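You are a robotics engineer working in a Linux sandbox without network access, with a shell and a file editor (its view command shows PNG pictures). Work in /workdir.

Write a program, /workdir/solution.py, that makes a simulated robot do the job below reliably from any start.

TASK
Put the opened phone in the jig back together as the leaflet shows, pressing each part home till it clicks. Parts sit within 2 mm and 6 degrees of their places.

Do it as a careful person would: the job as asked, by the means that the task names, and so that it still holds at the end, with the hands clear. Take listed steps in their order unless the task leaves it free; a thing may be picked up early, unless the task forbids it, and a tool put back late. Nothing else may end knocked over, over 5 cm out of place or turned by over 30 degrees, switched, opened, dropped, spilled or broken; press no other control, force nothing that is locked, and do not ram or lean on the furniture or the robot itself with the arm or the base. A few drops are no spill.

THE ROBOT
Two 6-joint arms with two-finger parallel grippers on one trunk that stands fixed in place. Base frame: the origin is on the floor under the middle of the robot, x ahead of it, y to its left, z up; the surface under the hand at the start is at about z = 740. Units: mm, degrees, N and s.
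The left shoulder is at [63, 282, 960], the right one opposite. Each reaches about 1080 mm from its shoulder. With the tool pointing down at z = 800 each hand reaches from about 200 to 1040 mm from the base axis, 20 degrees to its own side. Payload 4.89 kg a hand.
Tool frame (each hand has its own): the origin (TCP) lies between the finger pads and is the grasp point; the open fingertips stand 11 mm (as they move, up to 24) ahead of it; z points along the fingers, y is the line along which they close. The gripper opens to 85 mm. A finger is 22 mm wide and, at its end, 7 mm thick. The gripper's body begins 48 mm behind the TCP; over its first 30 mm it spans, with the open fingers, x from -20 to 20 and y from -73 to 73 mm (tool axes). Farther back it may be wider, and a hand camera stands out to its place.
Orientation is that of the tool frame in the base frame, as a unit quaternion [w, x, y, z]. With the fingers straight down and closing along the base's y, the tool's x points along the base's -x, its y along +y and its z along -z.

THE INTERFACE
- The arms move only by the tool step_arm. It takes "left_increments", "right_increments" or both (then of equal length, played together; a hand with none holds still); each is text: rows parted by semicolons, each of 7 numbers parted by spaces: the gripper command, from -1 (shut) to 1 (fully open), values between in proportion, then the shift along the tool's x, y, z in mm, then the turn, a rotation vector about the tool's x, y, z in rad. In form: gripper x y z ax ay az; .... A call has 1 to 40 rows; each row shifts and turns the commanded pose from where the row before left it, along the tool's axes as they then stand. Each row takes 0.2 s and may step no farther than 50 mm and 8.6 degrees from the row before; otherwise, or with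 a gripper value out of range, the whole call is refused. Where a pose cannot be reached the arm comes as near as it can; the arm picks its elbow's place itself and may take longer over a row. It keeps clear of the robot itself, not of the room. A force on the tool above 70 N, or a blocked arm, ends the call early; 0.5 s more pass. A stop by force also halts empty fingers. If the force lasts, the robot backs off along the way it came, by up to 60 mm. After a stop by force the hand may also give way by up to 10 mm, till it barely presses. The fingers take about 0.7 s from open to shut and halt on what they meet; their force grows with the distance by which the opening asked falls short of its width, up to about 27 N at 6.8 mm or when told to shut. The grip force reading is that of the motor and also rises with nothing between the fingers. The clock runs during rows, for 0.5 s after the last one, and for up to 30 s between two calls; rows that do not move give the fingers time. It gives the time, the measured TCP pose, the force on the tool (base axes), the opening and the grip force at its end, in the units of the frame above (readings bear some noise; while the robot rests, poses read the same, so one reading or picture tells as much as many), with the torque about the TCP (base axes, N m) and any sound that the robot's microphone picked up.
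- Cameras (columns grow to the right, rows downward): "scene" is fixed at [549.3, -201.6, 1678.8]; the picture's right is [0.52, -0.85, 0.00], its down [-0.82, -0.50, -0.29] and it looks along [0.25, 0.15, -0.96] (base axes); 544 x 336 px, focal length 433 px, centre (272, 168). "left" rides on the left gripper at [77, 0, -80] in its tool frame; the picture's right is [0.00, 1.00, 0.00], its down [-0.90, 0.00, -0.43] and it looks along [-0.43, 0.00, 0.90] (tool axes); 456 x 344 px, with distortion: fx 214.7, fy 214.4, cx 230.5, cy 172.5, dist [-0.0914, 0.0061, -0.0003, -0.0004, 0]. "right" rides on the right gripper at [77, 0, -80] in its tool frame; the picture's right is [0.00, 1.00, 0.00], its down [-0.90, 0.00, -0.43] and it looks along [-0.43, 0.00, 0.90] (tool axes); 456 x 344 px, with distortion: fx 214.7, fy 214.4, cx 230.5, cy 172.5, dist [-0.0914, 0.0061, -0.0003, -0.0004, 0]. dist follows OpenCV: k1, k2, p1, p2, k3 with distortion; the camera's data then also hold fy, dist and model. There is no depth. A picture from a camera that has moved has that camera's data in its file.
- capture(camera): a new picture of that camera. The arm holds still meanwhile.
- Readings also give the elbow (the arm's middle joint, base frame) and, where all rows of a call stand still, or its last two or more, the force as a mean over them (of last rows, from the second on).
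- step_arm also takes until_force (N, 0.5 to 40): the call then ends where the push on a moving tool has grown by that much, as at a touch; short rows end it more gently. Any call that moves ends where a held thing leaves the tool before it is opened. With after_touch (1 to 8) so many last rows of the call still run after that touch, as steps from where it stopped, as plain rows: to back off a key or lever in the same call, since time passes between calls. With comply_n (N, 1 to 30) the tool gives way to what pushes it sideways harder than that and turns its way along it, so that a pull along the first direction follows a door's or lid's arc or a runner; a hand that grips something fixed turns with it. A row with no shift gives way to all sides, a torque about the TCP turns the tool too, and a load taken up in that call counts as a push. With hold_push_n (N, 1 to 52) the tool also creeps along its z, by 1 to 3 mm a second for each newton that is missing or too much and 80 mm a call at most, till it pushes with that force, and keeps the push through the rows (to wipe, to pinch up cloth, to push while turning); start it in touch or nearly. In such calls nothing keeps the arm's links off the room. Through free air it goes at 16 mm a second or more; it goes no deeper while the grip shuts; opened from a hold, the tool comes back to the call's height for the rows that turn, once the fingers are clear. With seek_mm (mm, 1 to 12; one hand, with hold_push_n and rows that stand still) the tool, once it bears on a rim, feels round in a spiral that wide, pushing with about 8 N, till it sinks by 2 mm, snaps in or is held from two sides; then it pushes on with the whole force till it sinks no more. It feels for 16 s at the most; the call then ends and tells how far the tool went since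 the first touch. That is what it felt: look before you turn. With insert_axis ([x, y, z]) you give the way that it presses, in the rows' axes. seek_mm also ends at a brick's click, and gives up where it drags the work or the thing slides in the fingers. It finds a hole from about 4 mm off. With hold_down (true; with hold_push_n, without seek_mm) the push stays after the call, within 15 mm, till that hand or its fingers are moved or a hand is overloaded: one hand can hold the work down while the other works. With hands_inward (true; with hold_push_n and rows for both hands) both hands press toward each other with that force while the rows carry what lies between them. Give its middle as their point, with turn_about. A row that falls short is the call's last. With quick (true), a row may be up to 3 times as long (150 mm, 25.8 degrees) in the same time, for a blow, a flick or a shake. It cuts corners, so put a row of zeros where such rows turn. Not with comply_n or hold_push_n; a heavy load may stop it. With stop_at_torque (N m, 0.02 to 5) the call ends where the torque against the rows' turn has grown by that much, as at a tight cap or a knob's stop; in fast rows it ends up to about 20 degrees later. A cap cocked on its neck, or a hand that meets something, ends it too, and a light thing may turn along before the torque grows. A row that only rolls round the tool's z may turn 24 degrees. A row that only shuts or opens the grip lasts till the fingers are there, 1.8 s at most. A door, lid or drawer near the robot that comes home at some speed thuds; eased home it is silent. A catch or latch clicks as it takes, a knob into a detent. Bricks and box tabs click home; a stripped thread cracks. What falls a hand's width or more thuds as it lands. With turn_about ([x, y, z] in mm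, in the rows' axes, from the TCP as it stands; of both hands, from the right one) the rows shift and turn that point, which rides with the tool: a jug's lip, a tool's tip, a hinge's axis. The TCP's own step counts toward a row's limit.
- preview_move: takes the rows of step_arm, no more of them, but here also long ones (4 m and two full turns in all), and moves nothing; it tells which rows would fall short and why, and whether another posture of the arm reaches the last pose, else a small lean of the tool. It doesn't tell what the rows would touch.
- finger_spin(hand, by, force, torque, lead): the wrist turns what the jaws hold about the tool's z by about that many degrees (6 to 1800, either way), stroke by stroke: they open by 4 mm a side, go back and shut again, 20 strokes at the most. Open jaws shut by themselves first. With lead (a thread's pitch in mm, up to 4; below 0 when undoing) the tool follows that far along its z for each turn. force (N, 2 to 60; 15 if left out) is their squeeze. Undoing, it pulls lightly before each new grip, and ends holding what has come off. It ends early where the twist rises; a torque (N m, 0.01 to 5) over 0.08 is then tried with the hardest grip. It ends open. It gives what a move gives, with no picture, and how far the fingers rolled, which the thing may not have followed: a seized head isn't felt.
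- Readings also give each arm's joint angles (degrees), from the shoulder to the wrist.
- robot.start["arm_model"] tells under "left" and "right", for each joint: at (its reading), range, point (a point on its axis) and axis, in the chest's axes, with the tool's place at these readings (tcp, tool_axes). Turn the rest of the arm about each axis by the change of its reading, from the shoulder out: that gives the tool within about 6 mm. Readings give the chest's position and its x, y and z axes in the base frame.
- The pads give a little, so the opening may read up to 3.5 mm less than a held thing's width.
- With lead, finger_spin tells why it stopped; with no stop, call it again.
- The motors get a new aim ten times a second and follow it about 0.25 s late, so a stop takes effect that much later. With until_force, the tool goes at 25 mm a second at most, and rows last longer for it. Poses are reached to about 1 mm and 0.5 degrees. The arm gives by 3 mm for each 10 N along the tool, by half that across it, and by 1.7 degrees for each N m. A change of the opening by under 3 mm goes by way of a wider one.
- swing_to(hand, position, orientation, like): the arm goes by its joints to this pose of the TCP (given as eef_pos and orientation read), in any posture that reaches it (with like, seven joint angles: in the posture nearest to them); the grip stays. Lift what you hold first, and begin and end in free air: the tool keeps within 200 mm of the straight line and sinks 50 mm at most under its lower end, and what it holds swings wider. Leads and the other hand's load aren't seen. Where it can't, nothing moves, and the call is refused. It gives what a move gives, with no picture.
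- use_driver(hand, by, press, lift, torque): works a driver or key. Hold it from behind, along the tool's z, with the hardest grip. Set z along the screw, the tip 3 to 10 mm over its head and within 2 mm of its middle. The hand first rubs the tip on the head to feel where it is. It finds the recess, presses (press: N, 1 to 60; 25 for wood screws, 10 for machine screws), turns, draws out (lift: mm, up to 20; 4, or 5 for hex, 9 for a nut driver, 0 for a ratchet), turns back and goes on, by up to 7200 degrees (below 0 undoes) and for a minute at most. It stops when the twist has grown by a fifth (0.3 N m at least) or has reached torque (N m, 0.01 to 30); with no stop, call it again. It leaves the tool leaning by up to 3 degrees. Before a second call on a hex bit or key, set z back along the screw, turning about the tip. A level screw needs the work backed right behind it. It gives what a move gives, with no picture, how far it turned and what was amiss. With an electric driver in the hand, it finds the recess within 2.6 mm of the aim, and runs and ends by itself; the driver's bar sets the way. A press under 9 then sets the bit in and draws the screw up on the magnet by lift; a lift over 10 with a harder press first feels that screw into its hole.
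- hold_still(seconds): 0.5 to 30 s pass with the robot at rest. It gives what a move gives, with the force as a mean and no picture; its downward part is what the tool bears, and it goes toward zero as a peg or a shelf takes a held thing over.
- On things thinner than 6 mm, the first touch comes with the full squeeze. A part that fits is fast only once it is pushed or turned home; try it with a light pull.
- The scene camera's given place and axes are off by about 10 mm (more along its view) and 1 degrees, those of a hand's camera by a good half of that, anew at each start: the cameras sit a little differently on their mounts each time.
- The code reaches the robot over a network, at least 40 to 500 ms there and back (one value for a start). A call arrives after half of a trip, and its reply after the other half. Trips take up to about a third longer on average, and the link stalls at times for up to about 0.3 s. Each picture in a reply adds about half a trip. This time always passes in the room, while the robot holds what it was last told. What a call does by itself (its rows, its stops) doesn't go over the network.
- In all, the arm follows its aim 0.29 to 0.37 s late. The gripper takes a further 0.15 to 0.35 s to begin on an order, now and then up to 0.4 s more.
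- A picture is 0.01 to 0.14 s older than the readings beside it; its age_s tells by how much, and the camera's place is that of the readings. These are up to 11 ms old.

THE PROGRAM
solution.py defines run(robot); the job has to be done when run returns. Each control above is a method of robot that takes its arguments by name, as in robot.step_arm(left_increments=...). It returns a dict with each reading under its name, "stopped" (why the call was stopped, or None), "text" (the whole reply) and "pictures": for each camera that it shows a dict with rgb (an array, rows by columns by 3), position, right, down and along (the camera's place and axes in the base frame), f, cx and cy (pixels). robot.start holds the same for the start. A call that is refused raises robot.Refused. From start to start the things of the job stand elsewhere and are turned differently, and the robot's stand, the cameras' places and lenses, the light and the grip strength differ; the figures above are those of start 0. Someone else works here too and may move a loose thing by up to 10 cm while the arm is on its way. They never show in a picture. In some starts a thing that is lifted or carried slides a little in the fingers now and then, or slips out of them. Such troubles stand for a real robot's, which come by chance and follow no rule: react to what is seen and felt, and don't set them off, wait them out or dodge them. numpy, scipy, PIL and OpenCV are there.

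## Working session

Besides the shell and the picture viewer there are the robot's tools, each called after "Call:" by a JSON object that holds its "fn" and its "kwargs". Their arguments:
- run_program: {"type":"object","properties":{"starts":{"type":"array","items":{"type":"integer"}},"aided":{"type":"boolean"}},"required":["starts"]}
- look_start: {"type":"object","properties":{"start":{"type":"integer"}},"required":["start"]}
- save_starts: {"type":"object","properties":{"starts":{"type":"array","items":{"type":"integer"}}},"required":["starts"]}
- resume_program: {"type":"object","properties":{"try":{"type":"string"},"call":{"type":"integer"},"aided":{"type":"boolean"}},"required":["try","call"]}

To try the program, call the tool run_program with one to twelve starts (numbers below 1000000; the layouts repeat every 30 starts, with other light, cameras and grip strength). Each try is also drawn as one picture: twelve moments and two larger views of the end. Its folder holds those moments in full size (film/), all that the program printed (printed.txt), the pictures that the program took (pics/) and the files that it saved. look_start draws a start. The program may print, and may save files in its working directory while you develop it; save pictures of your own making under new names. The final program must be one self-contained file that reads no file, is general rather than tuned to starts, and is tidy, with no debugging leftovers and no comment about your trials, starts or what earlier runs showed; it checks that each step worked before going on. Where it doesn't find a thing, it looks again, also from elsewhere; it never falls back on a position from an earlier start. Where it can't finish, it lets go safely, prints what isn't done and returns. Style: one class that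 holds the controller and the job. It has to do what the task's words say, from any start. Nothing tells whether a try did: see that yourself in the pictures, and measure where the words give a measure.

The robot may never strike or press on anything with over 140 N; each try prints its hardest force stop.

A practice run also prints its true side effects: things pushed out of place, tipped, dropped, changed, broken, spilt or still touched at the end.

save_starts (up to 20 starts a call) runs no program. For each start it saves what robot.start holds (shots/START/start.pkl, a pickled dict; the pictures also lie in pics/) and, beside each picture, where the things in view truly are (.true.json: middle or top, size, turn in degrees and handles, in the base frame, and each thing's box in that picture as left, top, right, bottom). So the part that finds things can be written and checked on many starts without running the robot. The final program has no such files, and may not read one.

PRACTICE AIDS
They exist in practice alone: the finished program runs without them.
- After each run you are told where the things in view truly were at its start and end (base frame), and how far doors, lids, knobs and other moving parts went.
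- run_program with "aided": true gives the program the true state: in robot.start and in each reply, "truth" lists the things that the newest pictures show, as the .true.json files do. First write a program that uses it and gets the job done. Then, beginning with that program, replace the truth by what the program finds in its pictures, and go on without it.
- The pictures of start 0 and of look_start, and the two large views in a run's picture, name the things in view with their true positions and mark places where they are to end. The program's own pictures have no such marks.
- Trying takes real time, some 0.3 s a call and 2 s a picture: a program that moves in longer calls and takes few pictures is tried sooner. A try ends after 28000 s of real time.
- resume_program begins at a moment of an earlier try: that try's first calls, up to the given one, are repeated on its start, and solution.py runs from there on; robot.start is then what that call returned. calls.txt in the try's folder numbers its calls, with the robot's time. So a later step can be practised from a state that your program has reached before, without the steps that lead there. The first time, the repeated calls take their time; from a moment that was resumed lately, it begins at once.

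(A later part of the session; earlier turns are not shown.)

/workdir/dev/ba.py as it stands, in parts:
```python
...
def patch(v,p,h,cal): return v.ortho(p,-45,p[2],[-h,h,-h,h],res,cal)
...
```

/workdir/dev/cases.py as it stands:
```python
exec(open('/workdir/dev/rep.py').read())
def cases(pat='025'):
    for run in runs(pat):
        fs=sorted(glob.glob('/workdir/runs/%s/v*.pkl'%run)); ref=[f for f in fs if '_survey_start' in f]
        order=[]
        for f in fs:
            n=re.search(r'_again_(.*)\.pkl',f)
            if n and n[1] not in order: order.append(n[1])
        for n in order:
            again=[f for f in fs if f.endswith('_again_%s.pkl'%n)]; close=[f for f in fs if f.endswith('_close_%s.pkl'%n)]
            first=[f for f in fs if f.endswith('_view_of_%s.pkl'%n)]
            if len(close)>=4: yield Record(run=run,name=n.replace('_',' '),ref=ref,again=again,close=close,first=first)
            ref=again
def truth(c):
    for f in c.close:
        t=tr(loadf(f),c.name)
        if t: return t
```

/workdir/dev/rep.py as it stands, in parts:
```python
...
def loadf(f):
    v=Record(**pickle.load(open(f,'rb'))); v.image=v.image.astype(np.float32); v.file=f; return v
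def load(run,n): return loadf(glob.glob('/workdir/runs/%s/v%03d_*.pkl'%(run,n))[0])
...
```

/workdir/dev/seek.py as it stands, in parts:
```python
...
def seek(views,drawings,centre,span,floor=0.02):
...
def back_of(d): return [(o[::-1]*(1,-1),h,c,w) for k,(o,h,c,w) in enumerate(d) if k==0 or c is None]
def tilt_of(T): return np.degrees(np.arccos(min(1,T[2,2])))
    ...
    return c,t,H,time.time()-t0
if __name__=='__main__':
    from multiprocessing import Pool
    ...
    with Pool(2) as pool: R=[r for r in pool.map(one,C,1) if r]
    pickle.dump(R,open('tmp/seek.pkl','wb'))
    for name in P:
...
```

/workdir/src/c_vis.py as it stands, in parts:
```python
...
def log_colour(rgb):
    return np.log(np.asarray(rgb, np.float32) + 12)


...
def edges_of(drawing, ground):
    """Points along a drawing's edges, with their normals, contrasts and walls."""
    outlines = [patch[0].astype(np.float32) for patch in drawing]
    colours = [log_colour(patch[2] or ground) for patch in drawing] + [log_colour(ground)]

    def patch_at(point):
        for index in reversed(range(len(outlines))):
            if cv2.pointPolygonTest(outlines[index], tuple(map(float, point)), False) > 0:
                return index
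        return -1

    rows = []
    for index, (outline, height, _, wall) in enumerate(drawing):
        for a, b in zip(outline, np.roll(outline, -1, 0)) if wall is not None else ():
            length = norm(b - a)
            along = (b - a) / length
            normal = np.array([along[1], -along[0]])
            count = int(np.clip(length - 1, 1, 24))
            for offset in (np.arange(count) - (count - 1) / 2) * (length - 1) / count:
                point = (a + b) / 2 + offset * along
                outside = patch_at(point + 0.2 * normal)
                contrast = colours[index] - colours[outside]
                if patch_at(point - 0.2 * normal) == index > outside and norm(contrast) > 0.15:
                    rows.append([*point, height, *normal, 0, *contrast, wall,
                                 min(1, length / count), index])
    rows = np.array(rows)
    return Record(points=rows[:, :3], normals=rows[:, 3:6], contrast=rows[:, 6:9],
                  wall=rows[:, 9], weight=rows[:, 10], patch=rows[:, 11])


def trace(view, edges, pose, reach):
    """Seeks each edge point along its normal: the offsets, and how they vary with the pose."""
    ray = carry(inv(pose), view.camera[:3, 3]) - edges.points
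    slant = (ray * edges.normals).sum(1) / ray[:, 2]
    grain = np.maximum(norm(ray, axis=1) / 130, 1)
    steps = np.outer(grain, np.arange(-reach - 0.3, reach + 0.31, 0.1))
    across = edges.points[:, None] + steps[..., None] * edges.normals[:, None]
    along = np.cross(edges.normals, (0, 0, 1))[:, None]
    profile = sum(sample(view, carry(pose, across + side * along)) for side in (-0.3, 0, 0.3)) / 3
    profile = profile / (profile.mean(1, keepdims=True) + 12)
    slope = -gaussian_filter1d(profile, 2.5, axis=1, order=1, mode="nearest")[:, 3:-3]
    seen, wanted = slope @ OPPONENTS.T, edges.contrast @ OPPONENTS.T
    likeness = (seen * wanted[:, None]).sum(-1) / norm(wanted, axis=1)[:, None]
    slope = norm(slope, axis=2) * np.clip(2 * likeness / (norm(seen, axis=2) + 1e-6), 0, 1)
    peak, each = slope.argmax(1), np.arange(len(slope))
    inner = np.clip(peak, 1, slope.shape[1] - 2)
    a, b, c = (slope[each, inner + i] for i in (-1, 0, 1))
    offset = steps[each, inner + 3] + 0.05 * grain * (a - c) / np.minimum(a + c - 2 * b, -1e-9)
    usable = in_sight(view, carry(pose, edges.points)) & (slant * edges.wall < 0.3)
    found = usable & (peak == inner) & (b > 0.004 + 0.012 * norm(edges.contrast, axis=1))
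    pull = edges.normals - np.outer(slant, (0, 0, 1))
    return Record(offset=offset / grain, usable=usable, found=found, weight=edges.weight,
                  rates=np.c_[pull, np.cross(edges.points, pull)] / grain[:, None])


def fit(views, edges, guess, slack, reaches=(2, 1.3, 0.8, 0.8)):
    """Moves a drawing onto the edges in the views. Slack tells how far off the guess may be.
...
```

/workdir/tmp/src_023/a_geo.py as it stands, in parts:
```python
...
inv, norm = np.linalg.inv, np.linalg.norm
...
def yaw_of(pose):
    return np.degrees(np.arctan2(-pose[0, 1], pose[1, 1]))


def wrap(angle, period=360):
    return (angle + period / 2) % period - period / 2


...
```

```bash
cd /workdir && python3 - <<'E'
s=open('src/c_vis.py').read()
def sub(a,b):
    global s
    assert s.count(a)==1,a
    s=s.replace(a,b)
sub('''    """Points along a drawing's edges, with their normals, contrasts and walls."""''','''    """Points along a drawing's edges, with their normals, walls and contrasts (0 if unknown)."""''')
sub('''    colours = [log_colour(patch[2] or ground) for patch in drawing] + [log_colour(ground)]
''','''    ground = ground or (np.nan,) * 3
    colours = [log_colour(patch[2] or ground) for patch in drawing] + [log_colour(ground)]
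''')
sub('''                if patch_at(point - 0.2 * normal) == index > outside and norm(contrast) > 0.15:
                    rows.append([*point, height, *normal, 0, *contrast, wall,
                                 min(1, length / count), index])
    rows = np.array(rows)
''','''                if patch_at(point - 0.2 * normal) == index > outside and not norm(contrast) < 0.15:
                    rows.append([*point, height, *normal, 0, *contrast, wall,
                                 min(1, length / count), index])
    rows = np.nan_to_num(rows)
''')
sub('''    likeness = (seen * wanted[:, None]).sum(-1) / norm(wanted, axis=1)[:, None]
    slope = norm(slope, axis=2) * np.clip(2 * likeness / (norm(seen, axis=2) + 1e-6), 0, 1)
''','''    likeness = (((seen * wanted[:, None]).sum(-1) + 1e-9)
                / (norm(seen, axis=2) * norm(wanted, axis=1)[:, None] + 1e-9))
    slope = norm(slope, axis=2) * np.clip(2 * likeness, 0, 1)
''')
open('src/c_vis.py','w').write(s)
E
cat > dev/t8.py <<'E'
exec(open('/workdir/dev/seek.py').read().split("if __name__")[0])
def refine(r):
    c,t,H,dt=r; p=P[c.name]; vs=[loadf(f) for f in c.close][:NV]; out=[]
    marks=edges_of([(*p.drawing[0][:3],None)]+[d for d in p.drawing[1:] if d[2]],None)
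    for face,d in enumerate((p.drawing,back_of(p.drawing))):
        E=edges_of(d,None); L=[]
        for s,g in sorted(H[face],key=lambda h:-h[0]+0.3*(1-h[1][2,2]))[:4]:
            pose,q=fit(vs,E,g,(3,3,4,12,12,6),(*np.geomspace(1.5+p.radius/9,1.3,4),0.8,0.8))
            L.append((s+q-0.3*(1-pose[2,2]),s,q,pose))
        _,s,q,pose=max(L,key=lambda l:l[0]); out.append((s,q,pose))
    m=fit(vs,marks,out[0][2],(.3,.3,.3,1,1,1),(0.8,))[1]
    return c,t,out,m
NV=4
if __name__=='__main__':
    from multiprocessing import Pool
    with Pool(2) as pool: R=pool.map(refine,pickle.load(open('tmp/seek.pkl','rb')))
    for name in P:
        o=[]
        for c,t,out,m in R:
            if c.name!=name: continue
            s,q,T=out[t['tilt']>90]; y=wrap(yaw_of(T)-t['yaw'],P[name].period or 1e-6)
            o.append('[t%d/%.0f %.1f m%.1f d%.0f%s]'%(t['tilt'],tilt_of(T),s+q,m,norm(T[:2,3]-t['centre'][:2]),' y%.0f'%y if abs(y)>5 and t['tilt']<40 else ''))
        print('%-12s'%name,*o)
E
OMP_NUM_THREADS=1 python3 dev/t8.py
```

```text
small camera [t0/11 1.3 m0.6 d0] [t0/5 1.6 m0.7 d0] [t0/0 1.6 m0.7 d0] [t0/7 1.6 m0.7 d1] [t0/6 1.5 m0.7 d0] [t0/2 1.6 m0.8 d1] [t0/3 1.5 m0.5 d0] [t0/2 1.6 m0.7 d0] [t0/2 1.6 m0.8 d0]
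earpiece     [t0/29 1.4 m0.9 d0 y-7] [t0/32 1.2 m0.9 d0] [t0/1 1.6 m1.0 d0] [t0/27 1.4 m0.9 d0] [t0/6 1.4 m1.0 d0] [t90/43 0.8 m0.3 d1] [t0/3 1.4 m1.0 d1]
port board   [t0/1 1.7 m1.0 d1] [t0/2 1.4 m1.0 d0] [t0/2 1.6 m1.0 d1] [t0/3 1.5 m1.0 d0] [t0/1 1.6 m1.0 d0] [t0/2 1.7 m1.0 d0] [t0/2 1.5 m1.0 d0] [t0/0 1.5 m1.0 d0] [t0/0 1.7 m1.0 d0]
coin motor   [t0/4 1.8 m1.0 d0] [t180/11 1.7 m0.0 d1] [t180/7 1.6 m0.2 d1] [t0/1 1.8 m1.0 d0] [t90/5 0.8 m0.2 d1] [t180/0 1.7 m0.1 d0] [t0/6 1.7 m1.0 d0]
main board   [t16/18 0.6 m0.2 d22 y158] [t0/0 1.4 m0.8 d1] [t18/20 1.1 m0.7 d0] [t13/13 1.3 m0.9 d1] [t4/4 1.3 m0.8 d1] [t7/7 1.2 m0.7 d0] [t3/3 1.3 m0.9 d0] [t6/6 1.3 m0.9 d0] [t6/6 1.3 m0.9 d0]
small can    [t8/7 1.4 m1.0 d1] [t48/48 0.8 m0.0 d1] [t0/6 1.1 m0.0 d1] [t13/11 1.5 m1.0 d0] [t180/2 1.2 m0.0 d1] [t180/10 1.2 m0.0 d1] [t0/3 1.5 m1.0 d0] [t90/14 0.7 m0.0 d14] [t60/2 0.8 m0.1 d14]
large can    [t8/10 1.5 m1.0 d1] [t14/16 1.3 m0.0 d1] [t12/12 1.6 m1.0 d0] [t0/1 1.4 m1.0 d0] [t40/41 1.1 m0.0 d1] [t0/1 1.5 m1.0 d0] [t0/0 1.5 m1.0 d1]
large camera [t0/1 1.6 m0.9 d1] [t0/5 1.6 m1.0 d0] [t0/3 1.6 m1.0 d1] [t13/13 1.5 m1.0 d1] [t0/4 1.5 m0.9 d0] [t0/2 1.6 m0.9 d0] [t90/18 0.6 m0.2 d11] [t180/3 1.6 m0.1 d1]
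sim card     [t0/1 1.8 m1.0 d0] [t0/1 1.7 m1.0 d0] [t0/3 1.7 m1.0 d1] [t22/21 1.8 m1.0 d0] [t12/10 1.7 m1.0 d0] [t0/1 1.7 m1.0 d0] [t0/0 1.8 m1.0 d0] [t18/17 1.8 m1.0 d0] [t0/1 1.8 m1.0 d0]
camera cover [t16/16 1.6 m0.9 d0] [t24/25 1.4 m0.8 d1] [t9/9 1.3 m0.8 d1] [t9/9 1.4 m0.9 d1] [t0/1 1.3 m0.9 d0] [t0/1 1.4 m1.0 d1] [t17/18 1.4 m1.0 d1] [t12/13 1.5 m1.0 d0] [t24/24 1.6 m1.0 d1]
loudspeaker  [t162/19 1.5 m0.0 d0] [t180/1 1.6 m0.0 d0] [t0/0 1.6 m0.9 d1] [t166/17 1.3 m0.1 d1] [t6/7 1.6 m1.0 d1] [t0/1 1.6 m1.0 d1] [t0/2 1.7 m1.0 d1] [t48/48 1.3 m0.9 d1] [t22/23 1.7 m1.0 d1]
battery      [t0/0 1.6 m0.8 d0] [t7/6 1.7 m1.0 d0] [t11/11 1.7 m1.0 d1] [t12/12 1.7 m1.0 d1] [t14/14 1.7 m1.0 d1] [t0/1 1.7 m1.0 d1] [t0/1 1.6 m0.8 d0] [t0/0 1.6 m0.8 d1] [t0/0 1.7 m1.0 d0]
back cover   [t22/7 1.1 m0.7 d3] [t10/11 1.4 m0.7 d1] [t15/15 1.4 m0.8 d1] [t20/20 1.4 m1.0 d2] [t21/21 1.4 m0.7 d1] [t4/4 1.6 m1.0 d0] [t1/1 1.4 m1.0 d1] [t18/6 1.2 m0.8 d1]
```

```bash
cd /workdir && ls && wc -l src/* dev/*.py && cat dev/build.sh
```

```text
dev
pics
runs
shots
solution.py
src
start0
tmp
    77 src/a_geo.py
    65 src/b_draw.py
   185 src/c_vis.py
   572 src/d_job.py
    22 dev/avg.py
    54 dev/ba.py
    17 dev/cases.py
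    41 dev/chg.py
    55 dev/chk.py
     9 dev/crop.py
   427 dev/d_job_v1.py
    30 dev/e1.py
    35 dev/e10.py
    41 dev/e2.py
    40 dev/e3.py
    30 dev/e4.py
    15 dev/e5.py
    21 dev/e6.py
    13 dev/e7.py
    24 dev/e8.py
    15 dev/e9.py
    16 dev/ei.py
    36 dev/ev.py
    58 dev/hooks.py
    15 dev/lay.py
    61 dev/lib.py
    61 dev/models.py
    22 dev/off.py
    15 dev/parts0.py
    81 dev/phys.py
    28 dev/rep.py
    12 dev/seats.py
    47 dev/seek.py
     8 dev/show.py
    17 dev/sum.py
    27 dev/sum2.py
    35 dev/sum3.py
    16 dev/t1.py
    13 dev/t2.py
     9 dev/t3.py
    19 dev/t4.py
     5 dev/t5.py
    23 dev/t6.py
    19 dev/t7.py
    23 dev/t8.py
    24 dev/v.py
    64 dev/vis.py
    19 dev/vl.py
    35 dev/x1.py
    35 dev/x2.py
    31 dev/x3.py
    18 dev/x4.py
    36 dev/x5.py
    26 dev/x6.py
    11 dev/x7.py
    29 dev/x8.py
    32 dev/x9.py
    13 dev/xbase.py
  2827 total
cat /workdir/src/[a-d]_*.py "$@" > /workdir/solution.py
```

```bash
cd /workdir && cat src/a_geo.py src/b_draw.py src/c_vis.py
```

```text
"""Puts the opened phone in the jig back together, in the order of its leaflet.

Units are mm, degrees and N. Poses are 4 x 4 matrices. A thing's frame lies in its top face,
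z up; in the assembled phone all frames are parallel, x toward the port end. A hand's frame is
its tool frame turned so that z points up the fingers and x away from the hand's camera.
"""
from itertools import product
from types import SimpleNamespace as Record

import cv2
import numpy as np
from scipy.fft import irfft2, next_fast_len, rfft2
from scipy.ndimage import gaussian_filter1d
from scipy.optimize import least_squares
from scipy.spatial.transform import Rotation

inv, norm = np.linalg.inv, np.linalg.norm


# ---------------------------------------------------------------- geometry

def frame(position=(0, 0, 0), axes=np.eye(3)):
    pose = np.eye(4)
    pose[:3, :3], pose[:3, 3] = axes, position
    return pose


def at(x=0, y=0, z=0, yaw=0, lean=0):
    """A pose turned about z, then leant so that its -z swings toward its +x."""
    return frame((x, y, z), Rotation.from_euler("ZY", (yaw, -lean), degrees=True).as_matrix())


def nudge(vector):
    """The pose of a shift and a rotation vector."""
    return frame(vector[:3], Rotation.from_rotvec(vector[3:6]).as_matrix())


def difference(a, b):
    """The shift and rotation vector, in a's axes, that lead from a to b."""
    step = inv(a) @ b
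    return np.r_[step[:3, 3], Rotation.from_matrix(step[:3, :3]).as_rotvec()]


def carry(pose, points):
    return np.asarray(points, float) @ pose[:3, :3].T + pose[:3, 3]


def yaw_of(pose):
    return np.degrees(np.arctan2(-pose[0, 1], pose[1, 1]))


def wrap(angle, period=360):
    return (angle + period / 2) % period - period / 2


def crossing(starts, ends):
    """The point nearest to lines, each given by two of its points."""
    rays = [(b - a) / norm(b - a) for a, b in zip(starts, ends)]
    across = [np.eye(3) - np.outer(ray, ray) for ray in rays]
    return np.linalg.solve(sum(across), sum(m @ a for m, a in zip(across, starts)))


def box(x0, x1, y0, y1, radii=(0, 0, 0, 0)):
    """Counter-clockwise outline of a rectangle; the radii run from the (x1, y1) corner on."""
    points = []
    corners = ((x1, y1, 1, 1), (x0, y1, -1, 1), (x0, y0, -1, -1), (x1, y0, 1, -1))
    for quarter, ((x, y, sx, sy), r) in enumerate(zip(corners, radii)):
        for a in np.radians(np.linspace(0, 90, 7 if r else 1) + 90 * quarter):
            points.append((x + r * (np.cos(a) - sx), y + r * (np.sin(a) - sy)))
    return np.array(points)


def disc(x, y, r):
    a = np.linspace(0, 2 * np.pi, 24, endpoint=False)
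    return np.c_[x + r * np.cos(a), y + r * np.sin(a)]


# ---------------------------------------------------------------- what the things look like

# A drawing lists patches, later ones on top: outline, height, colour (None for an opening) and
# the height of the wall under its edge (None where the edge is not one to measure).
TRAY, MAT, JIG = (88, 130, 162), (112, 145, 122), (98, 102, 110)
BLACK, DARK, STEEL, GOLD = (30, 32, 33), (44, 47, 47), (150, 160, 157), (188, 165, 105)
BOARD, PLATE, ORANGE = (50, 78, 102), (150, 150, 162), (172, 95, 45)

HANDSET = [(box(*clamp), 0, ORANGE, 3) for clamp in (
    (-58, -37.8, 33, 42), (37.8, 58, 33, 42), (-58, -37.8, -42, -33), (37.8, 58, -42, -33),
    (-77.9, -69, -20, 20), (69, 77.9, -20, 20))] + [
    (box(-70.5, 70.5, -34.5, 34.5, (9, 9, 9, 9)), 2.8, BLACK, None),
    (box(-53, 46.2, -29, 29), 0, PLATE, None),
    (box(-39, -18.2, -7.05, 11.5), 0, (115, 92, 52), 0),
    (box(2.55, 6.55, -23.3, 4.6), 0, (78, 82, 78), 0),
    (box(28.55, 32.55, -23.3, 4.6), 0, (78, 82, 78), 0)]


def can(x, y):
    holes = [(disc(i * x / 2, j * y / 2, 0.55), 0, DARK, 0) for i in (-1, 1) for j in (-1, 1)]
    return [(box(-x, x, -y, y), 0, STEEL, 2.4)] + holes


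DRAWINGS = {
    "small camera": [(box(-4, 4, -4, 4), 0, (35, 37, 39), 3.5),
                     (disc(0, 0, 1.7), 0.4, (60, 63, 80), 0)],
    "earpiece": [(box(-3, 3, -7, 7), 0, STEEL, 3), (box(-1.5, 1.5, -5, 5), 0, BLACK, 0)],
    "port board": [(box(-7, 7, -19, 19), 0, (64, 98, 56), 1.1),
                   (disc(0, -10, 3.5), 0.2, (160, 135, 65), 0),
                   (box(2, 7, 5.5, 12.5), 2.2, STEEL, None)],
    "coin motor": [(disc(0, 0, 5), 0, (135, 115, 62), 3), (disc(0, 0, 2.5), 0.2, BLACK, 0)],
    "main board": [
        (np.array([(47.5, 28), (-47.5, 28), (-47.5, -28), (-3.3, -28), (-3.3, 17.6),
                   (47.5, 17.6)]), 0, BOARD, 1.1),
        (box(-26.4, -8.2, 8.8, 23), 1.3, (170, 178, 178), 1.3),
        (box(-25.3, -9.3, 9.9, 21.9), 1.3, DARK, 0),
        (box(-44.1, -34.9, -21.8, -14.6), 1.3, (170, 178, 178), 1.3),
        (box(-43, -36, -20.7, -15.7), 1.3, DARK, 0),
        (box(-29.5, -4.3, -24.5, -6.3), 1.4, STEEL, 1.4),
        (box(-28.4, -5.4, -23.4, -7.4), 1.2, DARK, 0),
        (box(-42.4, -36.4, -2, 2), 0.1, GOLD, 0),
        (box(38.8, 44.4, 20, 25.6), 0.9, DARK, 1)] + [
        (box(x - 1.3, x + 1.3, y - 0.7, y + 0.7), 0.5, GOLD, 0)
        for x in (-22.2, -17.7, -13.2) for y in (-17.4, -13.4)],
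    "small can": can(6.5, 5.5),
    "large can": can(11, 9),
    "sim card": [(np.array([(11, 7.5), (-11, 7.5), (-11, -7.5), (7.5, -7.5), (11, -4)]),
                  0, (162, 60, 54), 1),
                 (box(-9, 9, 2.05, 5.25), 0.2, (205, 203, 197), 0)],
    "large camera": [(box(-5.5, 5.5, -5.5, 5.5), 0, STEEL, 3.6),
                     (disc(0, 0, 4.1), 0.2, DARK, 0), (disc(0, 0, 2.2), 0.4, (58, 61, 88), 0)],
    "camera cover": [(box(-15, 15, -30.7, 30.7, (0, 6, 6, 0)), 0, (100, 105, 107), 2),
                     (box(0.3, 13.3, -6.5, 6.5), 0, None, -1)] + [
        (box(-11, 9, y - 0.8, y + 0.8), 0.1, GOLD, 0) for y in (-23.2, -18.2, 22.8)],
    "loudspeaker": [(box(-9, 9, -30.7, 30.7, (6, 0, 0, 6)), 0, DARK, 2),
                    (box(-5.5, 5.5, -22, -5), 0.2, STEEL, 0),
                    (box(-4.9, -2.2, 12, 18), 0.2, (170, 118, 52), 0)],
    "battery": [(box(-26, 26, -22, 22), 0, (165, 170, 162), 5),
                (box(-26, -19, -22, 22), 0, ORANGE, 5)],
    "back cover": [(box(-70, 70, -34, 34, (9, 9, 9, 9)), 0, (50, 113, 120), 4),
                   (disc(-45, 0, 6.8), 0.4, STEEL, 0), (disc(-45, 0, 5.2), 0.6, DARK, 0)] + [
        (box(x - 0.5, x + 0.5, -20, -7), 0.2, (25, 58, 62), None) for x in (52.6, 54.9, 57.1, 59.4)],
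}


# ---------------------------------------------------------------- measuring in pictures

OPPONENTS = np.float32([[0.58, 0.58, 0.58], [1.4, 0, -1.4], [0.8, -1.6, 0.8]])


def log_colour(rgb):
    return np.log(np.asarray(rgb, np.float32) + 12)


def fingertip(opening):
    """How far the fingertips stand beyond the TCP."""
    return np.sqrt(57.15 ** 2 - (opening / 2 - 5.5) ** 2) - 32.9


def project(view, points):
    q = carry(inv(view.camera), points)
    fx, fy, cx, cy, k1, k2, p1, p2 = view.lens
    x, y = np.moveaxis(q[..., :2] / np.maximum(q[..., 2:], 1), -1, 0)
    r = x * x + y * y
    radial = 1 + k1 * r + k2 * r * r
    return np.stack([cx + fx * (x * radial + 2 * p1 * x * y + p2 * (r + 2 * x * x)),
                     cy + fy * (y * radial + 2 * p2 * x * y + p1 * (r + 2 * y * y))], -1)


def in_sight(view, points, margin=1.0):
    """Which points lie in the picture and are not hidden by the hand's own fingers."""
    u, v = np.moveaxis(project(view, points), -1, 0)
    eye = carry(inv(view.hand), view.camera[:3, 3])
    ray = carry(inv(view.hand), points) - eye
    to_tips = (-fingertip(view.opening) - margin - eye[2]) / np.minimum(ray[..., 2], -1)
    to_far_side = (11 + margin - eye[0]) / np.maximum(ray[..., 0], 1)
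    last = eye + np.minimum(np.minimum(to_tips, to_far_side), 1)[..., None] * ray
    hidden = (last[..., 0] > -11 - margin) & (abs(last[..., 1]) > view.opening / 2 - margin)
    height, width = view.image.shape[:2]
    return (u > 3) & (u < width - 4) & (v > 3) & (v < height - 45) & ~hidden


def sample(view, points):
    pixels = project(view, points).astype(np.float32)
    return cv2.remap(view.image, pixels[..., 0], pixels[..., 1], cv2.INTER_CUBIC,
                     borderMode=cv2.BORDER_REPLICATE)


def edges_of(drawing, ground):
    """Points along a drawing's edges, with their normals, walls and contrasts (0 if unknown)."""
    outlines = [patch[0].astype(np.float32) for patch in drawing]
    ground = ground or (np.nan,) * 3
    colours = [log_colour(patch[2] or ground) for patch in drawing] + [log_colour(ground)]

    def patch_at(point):
        for index in reversed(range(len(outlines))):
            if cv2.pointPolygonTest(outlines[index], tuple(map(float, point)), False) > 0:
                return index
        return -1

    rows = []
    for index, (outline, height, _, wall) in enumerate(drawing):
        for a, b in zip(outline, np.roll(outline, -1, 0)) if wall is not None else ():
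            length = norm(b - a)
            along = (b - a) / length
            normal = np.array([along[1], -along[0]])
            count = int(np.clip(length - 1, 1, 24))
            for offset in (np.arange(count) - (count - 1) / 2) * (length - 1) / count:
                point = (a + b) / 2 + offset * along
                outside = patch_at(point + 0.2 * normal)
                contrast = colours[index] - colours[outside]
                if patch_at(point - 0.2 * normal) == index > outside and not norm(contrast) < 0.15:
                    rows.append([*point, height, *normal, 0, *contrast, wall,
                                 min(1, length / count), index])
    rows = np.nan_to_num(rows)
    return Record(points=rows[:, :3], normals=rows[:, 3:6], contrast=rows[:, 6:9],
                  wall=rows[:, 9], weight=rows[:, 10], patch=rows[:, 11])


def trace(view, edges, pose, reach):
    """Seeks each edge point along its normal: the offsets, and how they vary with the pose."""
    ray = carry(inv(pose), view.camera[:3, 3]) - edges.points
    slant = (ray * edges.normals).sum(1) / ray[:, 2]
    grain = np.maximum(norm(ray, axis=1) / 130, 1)
    steps = np.outer(grain, np.arange(-reach - 0.3, reach + 0.31, 0.1))
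    across = edges.points[:, None] + steps[..., None] * edges.normals[:, None]
    along = np.cross(edges.normals, (0, 0, 1))[:, None]
    profile = sum(sample(view, carry(pose, across + side * along)) for side in (-0.3, 0, 0.3)) / 3
    profile = profile / (profile.mean(1, keepdims=True) + 12)
    slope = -gaussian_filter1d(profile, 2.5, axis=1, order=1, mode="nearest")[:, 3:-3]
    seen, wanted = slope @ OPPONENTS.T, edges.contrast @ OPPONENTS.T
    likeness = (((seen * wanted[:, None]).sum(-1) + 1e-9)
                / (norm(seen, axis=2) * norm(wanted, axis=1)[:, None] + 1e-9))
    slope = norm(slope, axis=2) * np.clip(2 * likeness, 0, 1)
    peak, each = slope.argmax(1), np.arange(len(slope))
    inner = np.clip(peak, 1, slope.shape[1] - 2)
    a, b, c = (slope[each, inner + i] for i in (-1, 0, 1))
    offset = steps[each, inner + 3] + 0.05 * grain * (a - c) / np.minimum(a + c - 2 * b, -1e-9)
    usable = in_sight(view, carry(pose, edges.points)) & (slant * edges.wall < 0.3)
    found = usable & (peak == inner) & (b > 0.004 + 0.012 * norm(edges.contrast, axis=1))
    pull = edges.normals - np.outer(slant, (0, 0, 1))
    return Record(offset=offset / grain, usable=usable, found=found, weight=edges.weight,
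                  rates=np.c_[pull, np.cross(edges.points, pull)] / grain[:, None])


def fit(views, edges, guess, slack, reaches=(2, 1.3, 0.8, 0.8)):
    """Moves a drawing onto the edges in the views. Slack tells how far off the guess may be.

    Returns the pose and the share of the edges in sight that agree with it.
    """
    stiffness = 1 / np.r_[slack[:3], np.radians(slack[3:])] ** 2
    pose = guess
    for reach in reaches:
        traces = [trace(view, edges, pose, reach) for view in views]
        offset, usable, found, rates, weight = (
            np.concatenate([getattr(one, key) for one in traces])
            for key in ("offset", "usable", "found", "rates", "weight"))
        step, drift = np.zeros(6), difference(guess, pose)
        for scale in np.geomspace(reach, 0.25, 8):
            trust = found * weight / (1 + ((offset - rates @ step) / scale) ** 2) / 0.4 ** 2
            step = np.linalg.solve(rates.T @ (rates * trust[:, None]) + np.diag(stiffness),
                                   rates.T @ (offset * trust) - stiffness * drift)
        pose = pose @ nudge(step)
    agree = found & (abs(offset - rates @ step) < 0.45)
    return pose, weight[agree].sum() / max(weight[usable].sum(), 0.2 * weight.sum() / len(views))


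def radius_of(drawing):
    return max(norm(patch[0], axis=1).max() for patch in drawing)


def slopes(rgb, softness):
    """Smoothed gradients of brightness and hue, in x and in y."""
    image = cv2.GaussianBlur(log_colour(np.maximum(rgb, 0)) @ OPPONENTS.T, (0, 0), softness)
    both = [cv2.Sobel(image, cv2.CV_32F, i, 1 - i, scale=1 / 8) for i in (1, 0)]
    return np.dstack(both).transpose(2, 0, 1).copy()


def render(drawing, ground, yaw, pixel):
    """The drawing from above, with its origin in the middle pixel."""
    fine = 5
    outlines = [patch[0] @ at(yaw=yaw)[:2, :2].T / pixel for patch in drawing]
    half = np.ceil(abs(np.vstack(outlines)).max(0) + 3).astype(int)
    image = np.full((*(fine * (2 * half[::-1] + 1)), 3), ground, np.uint8)
    for outline, patch in zip(outlines, drawing):
        corners = np.round(((outline + half) * fine + fine // 2) * 16).astype(np.int32)
        cv2.fillPoly(image, [corners], patch[2] or ground, shift=4)
    return cv2.resize(image, tuple(map(int, 2 * half + 1)), interpolation=cv2.INTER_AREA)


def match(view, drawing, ground, centre, span, yaws, count=1):
    """The best places for a drawing in the plane of the pose centre: a list of (score, pose)."""
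    radius = radius_of(drawing)
    grain = norm(view.camera[:3, 3] - centre[:3, 3]) / view.lens[0]
    pixel = np.clip(radius / 20, grain, 2 * grain)
    steps = np.arange(-(span + radius) // pixel - 8, (span + radius) // pixel + 9) * pixel
    grid = carry(centre, np.stack([*np.meshgrid(steps, steps), np.zeros((len(steps),) * 2)], -1))
    seen = in_sight(view, grid, 4)
    if seen.sum() < 200:
        return []
    left, top, width, height = cv2.boundingRect(seen.astype(np.uint8))
    window = np.s_[top:top + height, left:left + width]
    grid, seen = grid[window], seen[window]
    found = slopes(sample(view, grid), 0.8)
    found *= seen / (norm(found, axis=0) + 0.06)
    shape = [next_fast_len(int(side + radius / pixel + 6), True) for side in seen.shape]
    found = rfft2(found, shape)
    scores, best_yaw = np.full(seen.shape, -1.0), np.zeros(seen.shape)
    for yaw in yaws:
        wanted = slopes(render(drawing, ground, yaw, pixel), 0.8)
        size = norm(wanted, axis=0)
        wanted = rfft2(wanted / (size + 0.15), shape)
        score = np.roll(irfft2((found * wanted.conj()).sum(0), shape),
                        np.array(size.shape) // 2, (0, 1))[:height, :width]
        score /= (size / (size + 0.15)).sum()
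        best_yaw[score > scores] = yaw
        scores = np.maximum(scores, score)
    scores[norm(grid - centre[:3, 3], axis=-1) > span] = -1
    hits = []
    for _ in range(count):
        spot = np.unravel_index(scores.argmax(), scores.shape)
        hits.append((scores[spot], at(*grid[spot], yaw_of(centre) + best_yaw[spot])))
        scores[norm(grid - grid[spot], axis=-1) < radius] = -1
    return hits


def best(hits):
    return max(hits, key=lambda hit: hit[0])
```

```bash
cd /workdir && cat -n src/d_job.py | sed -n 1,300p
```

```text
     1	# ---------------------------------------------------------------- how each part is handled
     2	
     3	def describe(name, seat, rest, period, grips, presses, clear, depth=4.0, ground=BLACK, base=None):
     4	    """seat: its top face when home, in the frame of the handset or of its base part.
     5	    rest: the height of that face over the handset's floor while it waits on its rest.
     6	    period: the turn after which it looks the same; 0 if it is round.
     7	    grips: (turn of the hand, width, x, y). presses: (turn of the hand, x, y, height).
     8	    clear: how high the fingertips stay as they open, to spare the parts beside the seat.
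     9	    depth: how far the fingertips reach below its top face.
    10	    ground: the colour around its seat.
    11	    """
    12	    drawing = DRAWINGS[name]
    13	    length, width = np.ptp(drawing[0][0], axis=0)
    14	    pinches = grips if length > OPEN else [(0, width, 0, 0), (90, length, 0, 0)]
    15	    return Record(name=name, seat=at(*seat), rest=rest, period=period, grips=grips,
    16	                  pinches=pinches, presses=presses, clear=clear, depth=depth, ground=ground,
    17	                  base=base, drawing=drawing, radius=radius_of(drawing))
    18	
    19	
    20	OPEN = 85
    21	PARTS = [
    22	    describe("small camera", (-60.9, 17.6, 3.5), 3.5, 90, [(0, 8, 5, 0)], [(0, 6, 0, 0)],
    23	             2.8, depth=3.5),
    24	    describe("earpiece", (-61.1, 0, 3), 3, 180, [(0, 14, 5.5, 0)], [(0, 6, -1, 0)],
    25	             4, depth=3.6),
    26	    describe("port board", (57.5, -7.8, 1.1), 1.1, 360, [(0, 38, -3, 0), (90, 14, 0, -7)],
    27	             [(90, -1, 0, 2.2), (90, -1, -8, 0)], 4),
    28	    describe("coin motor", (56.9, 21.3, 3), 2.8, 0, [(0, 10, -3, 0)], [(90, 0, -3, 0)],
    29	             4, depth=3.6),
    30	    describe("main board", (-5.55, 0, 1.1), 1.1, 360, [(0, 56, -24, 0), (90, 44.2, -25.4, 0)],
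    31	             [(90, -24, 0, 1.4), (0, -20, 12, 1.4)], 4),
    32	    describe("small can", (-39.5, -18.2, 2.4), 0.8, 180, [(90, 13, 0, 0)], [(90, 0, 1, 0)],
    33	             3.3, ground=BOARD, base="main board"),
    34	    describe("large can", (-17.3, 15.9, 2.4), 0.8, 180, [(90, 22, 0, 2)], [(0, 0, 0, 0)],
    35	             3.3, ground=BOARD, base="main board"),
    36	    describe("large camera", (-39.4, 0, 4), 3.8, 90, [(0, 11, 0, 0)], [(0, 0, 0, 0)],
    37	             4.2, ground=BOARD, base="main board"),
    38	    describe("sim card", (-16.9, -15.4, 1.4), 1, 360, [(0, 15, 0, 0), (90, 22, 0, 0)],
    39	             [(0, 0, 0, 0)], 4.2, ground=(92, 94, 94), base="main board"),
    40	    describe("camera cover", (-51.9, -0.1, 5.3), 1, 360, [(90, 30, 0, 0)],
    41	             [(0, 0, 0, 0), (0, 0, 16, 0), (0, 0, -16, 0)], 4.3),
    42	    describe("loudspeaker", (57.6, 0.3, 5.4), 1.7, 360, [(90, 18, 0, 0)],
    43	             [(90, 0, 0, 0), (90, 0, 15, 0), (90, 0, -15, 0)], 4.2, ground=DARK),
    44	    describe("battery", (20, -7.65, 5), 5.2, 360, [(0, 44, 0, 0), (90, 52, 0, 0)],
    45	             [(90, 0, 0, 0), (90, -14, 0, 0), (90, 14, 0, 0)], 3.6, depth=4.5),
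    46	    describe("back cover", (0, 0.2, 7), 6.9, 360, [(0, 68, 0, 0), (0, 68, 25, 0), (0, 68, -25, 0)],
    47	             [(90, 0, 0, 0), (90, -40, 0, 0), (90, 40, 0, 0)], 0, depth=4.2, ground=JIG),
    48	]
    49	
    50	FLOOR_GUESS = 753           # the handset's floor, a little over the bench
    51	TRAVEL = 38                 # height of the TCP over that floor between places
    52	ATTEMPTS = 14               # tries to get a part into its seat
    53	SQUEEZE = 4                 # by how much the opening asked falls short of a part's width
    54	STROKE = 4.6                # a smaller change of the opening would go by way of a wider one
    55	EASING = ((1.3, 1.5, 3.5), (2, 1.6, 4.2), (3.5, 1.8, 4.8), (5, 1.9, 5.5))
    56	GROUNDS = (TRAY, MAT, JIG, PLATE, BOARD, BLACK, DARK)
    57	AROUND = ((-200, -80), (-200, 90), (0, 90), (200, 90), (200, -50))
    58	FARTHER = ((0, -90), (-200, -220), (0, -220), (200, -200))
    59	TOOL = np.diag([-1.0, 1, -1, 1])
    60	CAMERA = frame((-77, 0, 80), Rotation.from_matrix(
    61	    np.transpose([(0, 1, 0), (0.9023, 0, 0.4311), (0.4311, 0, -0.9023)])).as_matrix())
    62	SIDE = {"left": 1, "right": -1}
    63	
    64	
    65	class PhoneAssembly:
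    66	    """Drives the arms, looks through the hand cameras and does the job."""
    67	
    68	    def __init__(self, robot):
    69	        self.robot = robot
    70	        self.reply = robot.start
    71	        self.hand = "right"
    72	        self.asked = {hand: OPEN for hand in SIDE}
    73	        self.sounds = []
    74	        self.mounts = {}
    75	        self.handset = at(z=FLOOR_GUESS)
    76	        self.sightings = {}
    77	        self.tried = []
    78	        self.seated = {}
    79	        self.held = None
    80	
    81	    # ------------------------------------------------------------ the arms
    82	
    83	    def reading(self, name):
    84	        return self.reply[f"{self.hand}_{name}"]
    85	
    86	    def pose(self):
    87	        w, x, y, z = self.reading("orientation")
    88	        return frame(self.reading("eef_pos"), Rotation.from_quat((x, y, z, w)).as_matrix()) @ TOOL
    89	
    90	    def arm_for(self, hand, pose):
    91	        """The azimuth of the arm's plane and the shoulder-to-wrist distance for a hand pose."""
    92	        shoulder = np.add(self.reply["chest position"], (60, 420 * SIDE[hand], 0))
    93	        wrist = carry(pose, (0, 0, 242)) - shoulder
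    94	        azimuth = np.arctan2(wrist[1], wrist[0]) + SIDE[hand] * np.arcsin(133 / norm(wrist[:2]))
    95	        ahead = np.array([np.cos(azimuth), np.sin(azimuth), 0])
    96	        link = np.cross(np.cross((0, 0, 1), ahead), pose[:3, 2])
    97	        joint = wrist - 100 * link / norm(link)
    98	        return np.degrees(azimuth), np.hypot(joint @ ahead, joint[2])
    99	
   100	    def reaches(self, hand, pose):
   101	        azimuth, stretch = self.arm_for(hand, pose)
   102	        return stretch < 808 and abs(wrap(yaw_of(pose) - azimuth)) < 165
   103	
   104	    def bearing(self, hand, pose):
   105	        """The direction from a shoulder to a place."""
   106	        return np.degrees(np.arctan2(pose[1, 3] - 420 * SIDE[hand], pose[0, 3] - 60))
   107	
   108	    def listen(self, reply):
   109	        for line in reply["text"].splitlines():
   110	            if line.startswith("heard:"):
   111	                self.sounds += [word.strip() for word in line[6:].split(",")]
   112	        return reply
   113	
   114	    def send(self, steps, openings=None, **options):
   115	        """Plays steps in the hand's axes; tells whether something stopped them."""
   116	        openings = [self.asked[self.hand]] * len(steps) if openings is None else openings
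   117	        rows = [" ".join(f"{value:.5f}" for value in
   118	                         (np.clip(opening / 42.5 - 1, -1, 1), *step * np.tile((-1, 1, -1), 2)))
   119	                for step, opening in zip(steps, openings)]
   120	        self.asked[self.hand] = openings[-1]
   121	        for first in range(0, len(rows), 40):
   122	            increments = {f"{self.hand}_increments": "; ".join(rows[first:first + 40])}
   123	            self.reply = self.listen(self.robot.step_arm(**increments, **options))
   124	            if self.reply["stopped"]:
   125	                return True
   126	        return False
   127	
   128	    def move(self, target, stride=40, pause=0, sweep=7.8, **options):
   129	        """Goes straight to a pose, turning the way that the wrist's range allows."""
   130	        start = self.pose()
   131	        middle = self.arm_for(self.hand, target)[0]
   132	        yaws = [middle + wrap(yaw_of(pose) - middle) for pose in (start, target)]
   133	        leans = [(at(yaw=-yaw) @ pose)[:3, :3] for yaw, pose in zip(yaws, (start, target))]
   134	        swing = Rotation.from_matrix(leans[0].T @ leans[1]).as_rotvec()
   135	        shift = target[:3, 3] - start[:3, 3]
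   136	        angle = np.hypot(yaws[1] - yaws[0], np.degrees(norm(swing)))
   137	        count = int(max(norm(shift) / stride, angle / sweep)) + 1
   138	        path = [at(*(start[:3, 3] + s * shift), (1 - s) * yaws[0] + s * yaws[1])
   139	                @ frame(axes=leans[0] @ Rotation.from_rotvec(s * swing).as_matrix())
   140	                for s in np.linspace(0, 1, count + 1)]
   141	        steps = [difference(a, b) for a, b in zip(path, path[1:])]
   142	        return self.send(steps + [np.zeros(6)] * pause, **options)
   143	
   144	    def rise(self, height, stride=40, **options):
   145	        return self.move(at(z=height) @ self.pose(), stride, **options)
   146	
   147	    def travel(self, target, pause=0):
   148	        """Goes to a pose by way of a height that clears the bench; tells whether it got there."""
   149	        level = self.handset[2, 3] + TRAVEL
   150	        if self.pose()[2, 3] < level - 3 and self.rise(level - self.pose()[2, 3], 10):
   151	            return False
   152	        low = target[2, 3] < level - 1
   153	        if self.move(at(z=low * (level - target[2, 3])) @ target, pause=pause * (not low)):
   154	            return False
   155	        return not (low and self.move(target, 5, pause, until_force=4))
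   156	
   157	    def settle(self, target, tolerance=0.45):
   158	        """Corrects the pose until the fingertips stand right; tells whether a touch stopped it."""
   159	        tips = (0, 0, -fingertip(self.reading("opening")))
   160	        for attempt in range(14):
   161	            error = carry(target, tips) - carry(self.pose(), tips)
   162	            error_here = error @ at(yaw=yaw_of(target))[:3, :3]
   163	            step = difference(self.pose(), target)
   164	            askew = np.degrees(norm(step[3:])) > 0.6
   165	            if abs(error_here).max() < tolerance + 0.02 * attempt and not askew:
   166	                break
   167	            step = step if askew else np.r_[error @ self.pose()[:3, :3], 0, 0, 0]
   168	            if self.send([step, np.zeros(6)], until_force=4):
   169	                return True
   170	        return False
   171	
   172	    def fingers(self, opening, **options):
   173	        self.send([np.zeros(6)] * 5, [opening] * 5, **options)
   174	
   175	    def park(self):
   176	        """Lifts the hand and draws it back to its own side."""
   177	        self.rise(max(0, self.handset[2, 3] + 120 - self.pose()[2, 3]))
   178	        self.move(at(400, 500 * SIDE[self.hand], 1030))
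   179	
   180	    def change_to(self, hand):
   181	        if hand != self.hand:
   182	            self.park()
   183	            self.hand = hand
   184	        if hand not in self.mounts:
   185	            self.calibrate()
   186	
   187	    # ------------------------------------------------------------ the cameras
   188	
   189	    def picture(self):
   190	        data = self.listen(self.robot.capture(camera=self.hand))["pictures"][self.hand]
   191	        axes = Rotation.from_matrix(np.c_[data["right"], data["down"], data["along"]])
   192	        offset, correction = self.mounts.get(self.hand, (np.zeros(3), np.eye(4)))
   193	        given = frame(data["position"] + offset, axes.as_matrix())
   194	        return Record(image=data["rgb"].astype(np.float32), camera=given @ correction,
   195	                      hand=given @ inv(CAMERA), opening=self.reading("opening"),
   196	                      lens=(data["f"], data["fy"], data["cx"], data["cy"], *data["dist"][:4]))
   197	
   198	    def look(self, place, yaw, distance, angle, lean=0):
   199	        """Takes a picture that shows a place at an angle from the fingers' direction."""
   200	        for lean in range(lean, 41, 4):
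   201	            hand = at(*place[:3, 3], yaw, lean) @ at(lean=angle) @ at(z=distance)
   202	            hand = hand @ at(lean=-angle) @ at(*-CAMERA[:3, 3])
   203	            hand[2, 3] = max(hand[2, 3], self.handset[2, 3] + TRAVEL)
   204	            if self.reaches(self.hand, hand):
   205	                self.travel(hand, pause=2)
   206	                return self.picture()
   207	        return None
   208	
   209	    def find_handset(self):
   210	        """Looks over the bench from high up until the handset in its jig shows."""
   211	        for x, y in ((640, 0), (640, -250), (640, 250), (420, 0), (420, -250), (420, 250)):
   212	            place = at(x, y, FLOOR_GUESS)
   213	            view = self.look(place, 0, 330, 10)
   214	            hits = view and match(view, HANDSET, JIG, place, 330, range(-180, 180, 5))
   215	            if hits and hits[0][0] > 0.4:
   216	                self.handset = hits[0][1]
   217	                return
   218	        raise RuntimeError("the handset was not found")
   219	
   220	    def handset_drawing(self):
   221	        """The handset with its seated parts; their own edges are left out."""
   222	        return HANDSET + [(carry(pose, np.insert(DRAWINGS[name][0][0], 2, 0, 1))[:, :2], 0,
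   223	                           DRAWINGS[name][0][2], None) for name, pose in self.seated.items()]
   224	
   225	    def calibrate(self):
   226	        """Finds how the hand's camera sits, and the handset's pose, from views all round it."""
   227	        drawing = self.handset_drawing()
   228	        edges = edges_of(drawing, JIG)
   229	        marks = np.array([(x, y, 0) for x in (-60, 0, 60) for y in (-35, 0, 35)])
   230	        facing = yaw_of(self.handset) + 90 * round(
   231	            (self.bearing(self.hand, self.handset) - yaw_of(self.handset)) / 90)
   232	        views, pixels, offsets = [], [], []
   233	        self.asked[self.hand] = OPEN
   234	        for turn, lean, aside in ((0, -24, 0), (-90, -24, 0), (-90, 24, 0), (0, 24, 0),
   235	                                  (90, 24, 0), (90, -24, 0), (0, -8, 70), (0, -8, -70)):
   236	            place = at(*self.handset[:3, 3], facing + turn) @ at(y=aside)
   237	            view = self.look(place, facing + turn, 165, 12, lean)
   238	            if view is None:
   239	                continue
   240	            offsets.append((self.pose() @ CAMERA - view.camera)[:3, 3])
   241	            hits = [hit for z in range(-24, 25, 6) for hit in
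   242	                    match(view, drawing, JIG, at(z=z) @ self.handset, 40, range(-6, 7, 2))]
   243	            pose, share = fit([view], edges, best(hits)[1], (5, 5, 10, 2, 2, 3),
   244	                              (3, 2, 2, 1.3, 0.8, 0.8))
   245	            if share > 0.6:
   246	                views.append(view)
   247	                pixels.append(project(view, carry(pose, marks)))
   248	        if len(views) < 6:
   249	            raise RuntimeError(f"the {self.hand} camera did not show the handset well")
   250	        offset = np.mean(offsets, 0)
   251	
   252	        def errors(x):
   253	            corners = carry(self.handset @ at(*x[6:]), marks)
   254	            return np.ravel([project(Record(camera=at(*offset) @ view.camera @ nudge(x),
   255	                                            lens=view.lens), corners) - seen
   256	                             for view, seen in zip(views, pixels)])
   257	
   258	        x = least_squares(errors, np.zeros(10), loss="soft_l1", f_scale=0.3, x_scale="jac").x
   259	        sd = errors(x).std()
   260	        self.mounts[self.hand] = offset, nudge(x)
   261	        self.handset = self.handset @ at(*x[6:])
   262	        self.note("calibrated", x, sd, len(views), offset)
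   263	
   264	    def note(self, *things):
   265	        pass
   266	
   267	    def survey(self, parts, places, grounds=(TRAY,)):
   268	        """Looks down on places and notes where the parts may lie, the likeliest first."""
   269	        self.asked[self.hand] = OPEN
   270	        hits = {part.name: [] for part in parts}
   271	        for place in places:
   272	            view = self.look(place, yaw_of(self.handset) + 90, 215, 12)
   273	            for part in parts if view else ():
   274	                yaws = range(0, part.period or 1, int(np.clip(150 / part.radius, 5, 15)))
   275	                level = at(*place[:2, 3], self.handset[2, 3] + part.rest, yaw_of(self.handset))
   276	                for ground in grounds:
   277	                    hits[part.name] += match(view, part.drawing, ground, level, 150, yaws, 3)
   278	        for part in sorted(parts, key=lambda part: -part.radius):
   279	            ranked = sorted(hits[part.name],
   280	                            key=lambda hit: 0.2 * self.covered(part, hit[1]) - hit[0])
   281	            self.sightings[part.name] = []
   282	            for score, pose in ranked:
   283	                if score > 0.33 and all(norm((pose - other)[:2, 3]) > 8
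   284	                                        for other in self.sightings[part.name]):
   285	                    self.sightings[part.name].append(pose)
   286	
   287	    def covered(self, part, pose):
   288	        """Whether a place lies on a larger part, whose marks may look like this one."""
   289	        for other in PARTS:
   290	            if other.radius > part.radius and self.sightings.get(other.name):
   291	                x, y, _ = carry(inv(self.sightings[other.name][0]), pose[:3, 3])
   292	                outline = other.drawing[0][0].astype(np.float32)
   293	                if cv2.pointPolygonTest(outline, (x, y), True) > -2:
   294	                    return True
   295	        return False
   296	
   297	    def view_of(self, part, pose, turn):
   298	        return self.look(pose, self.bearing(self.hand, pose) + turn,
   299	                         max(135, 2.4 * part.radius), 24)
   300	
```

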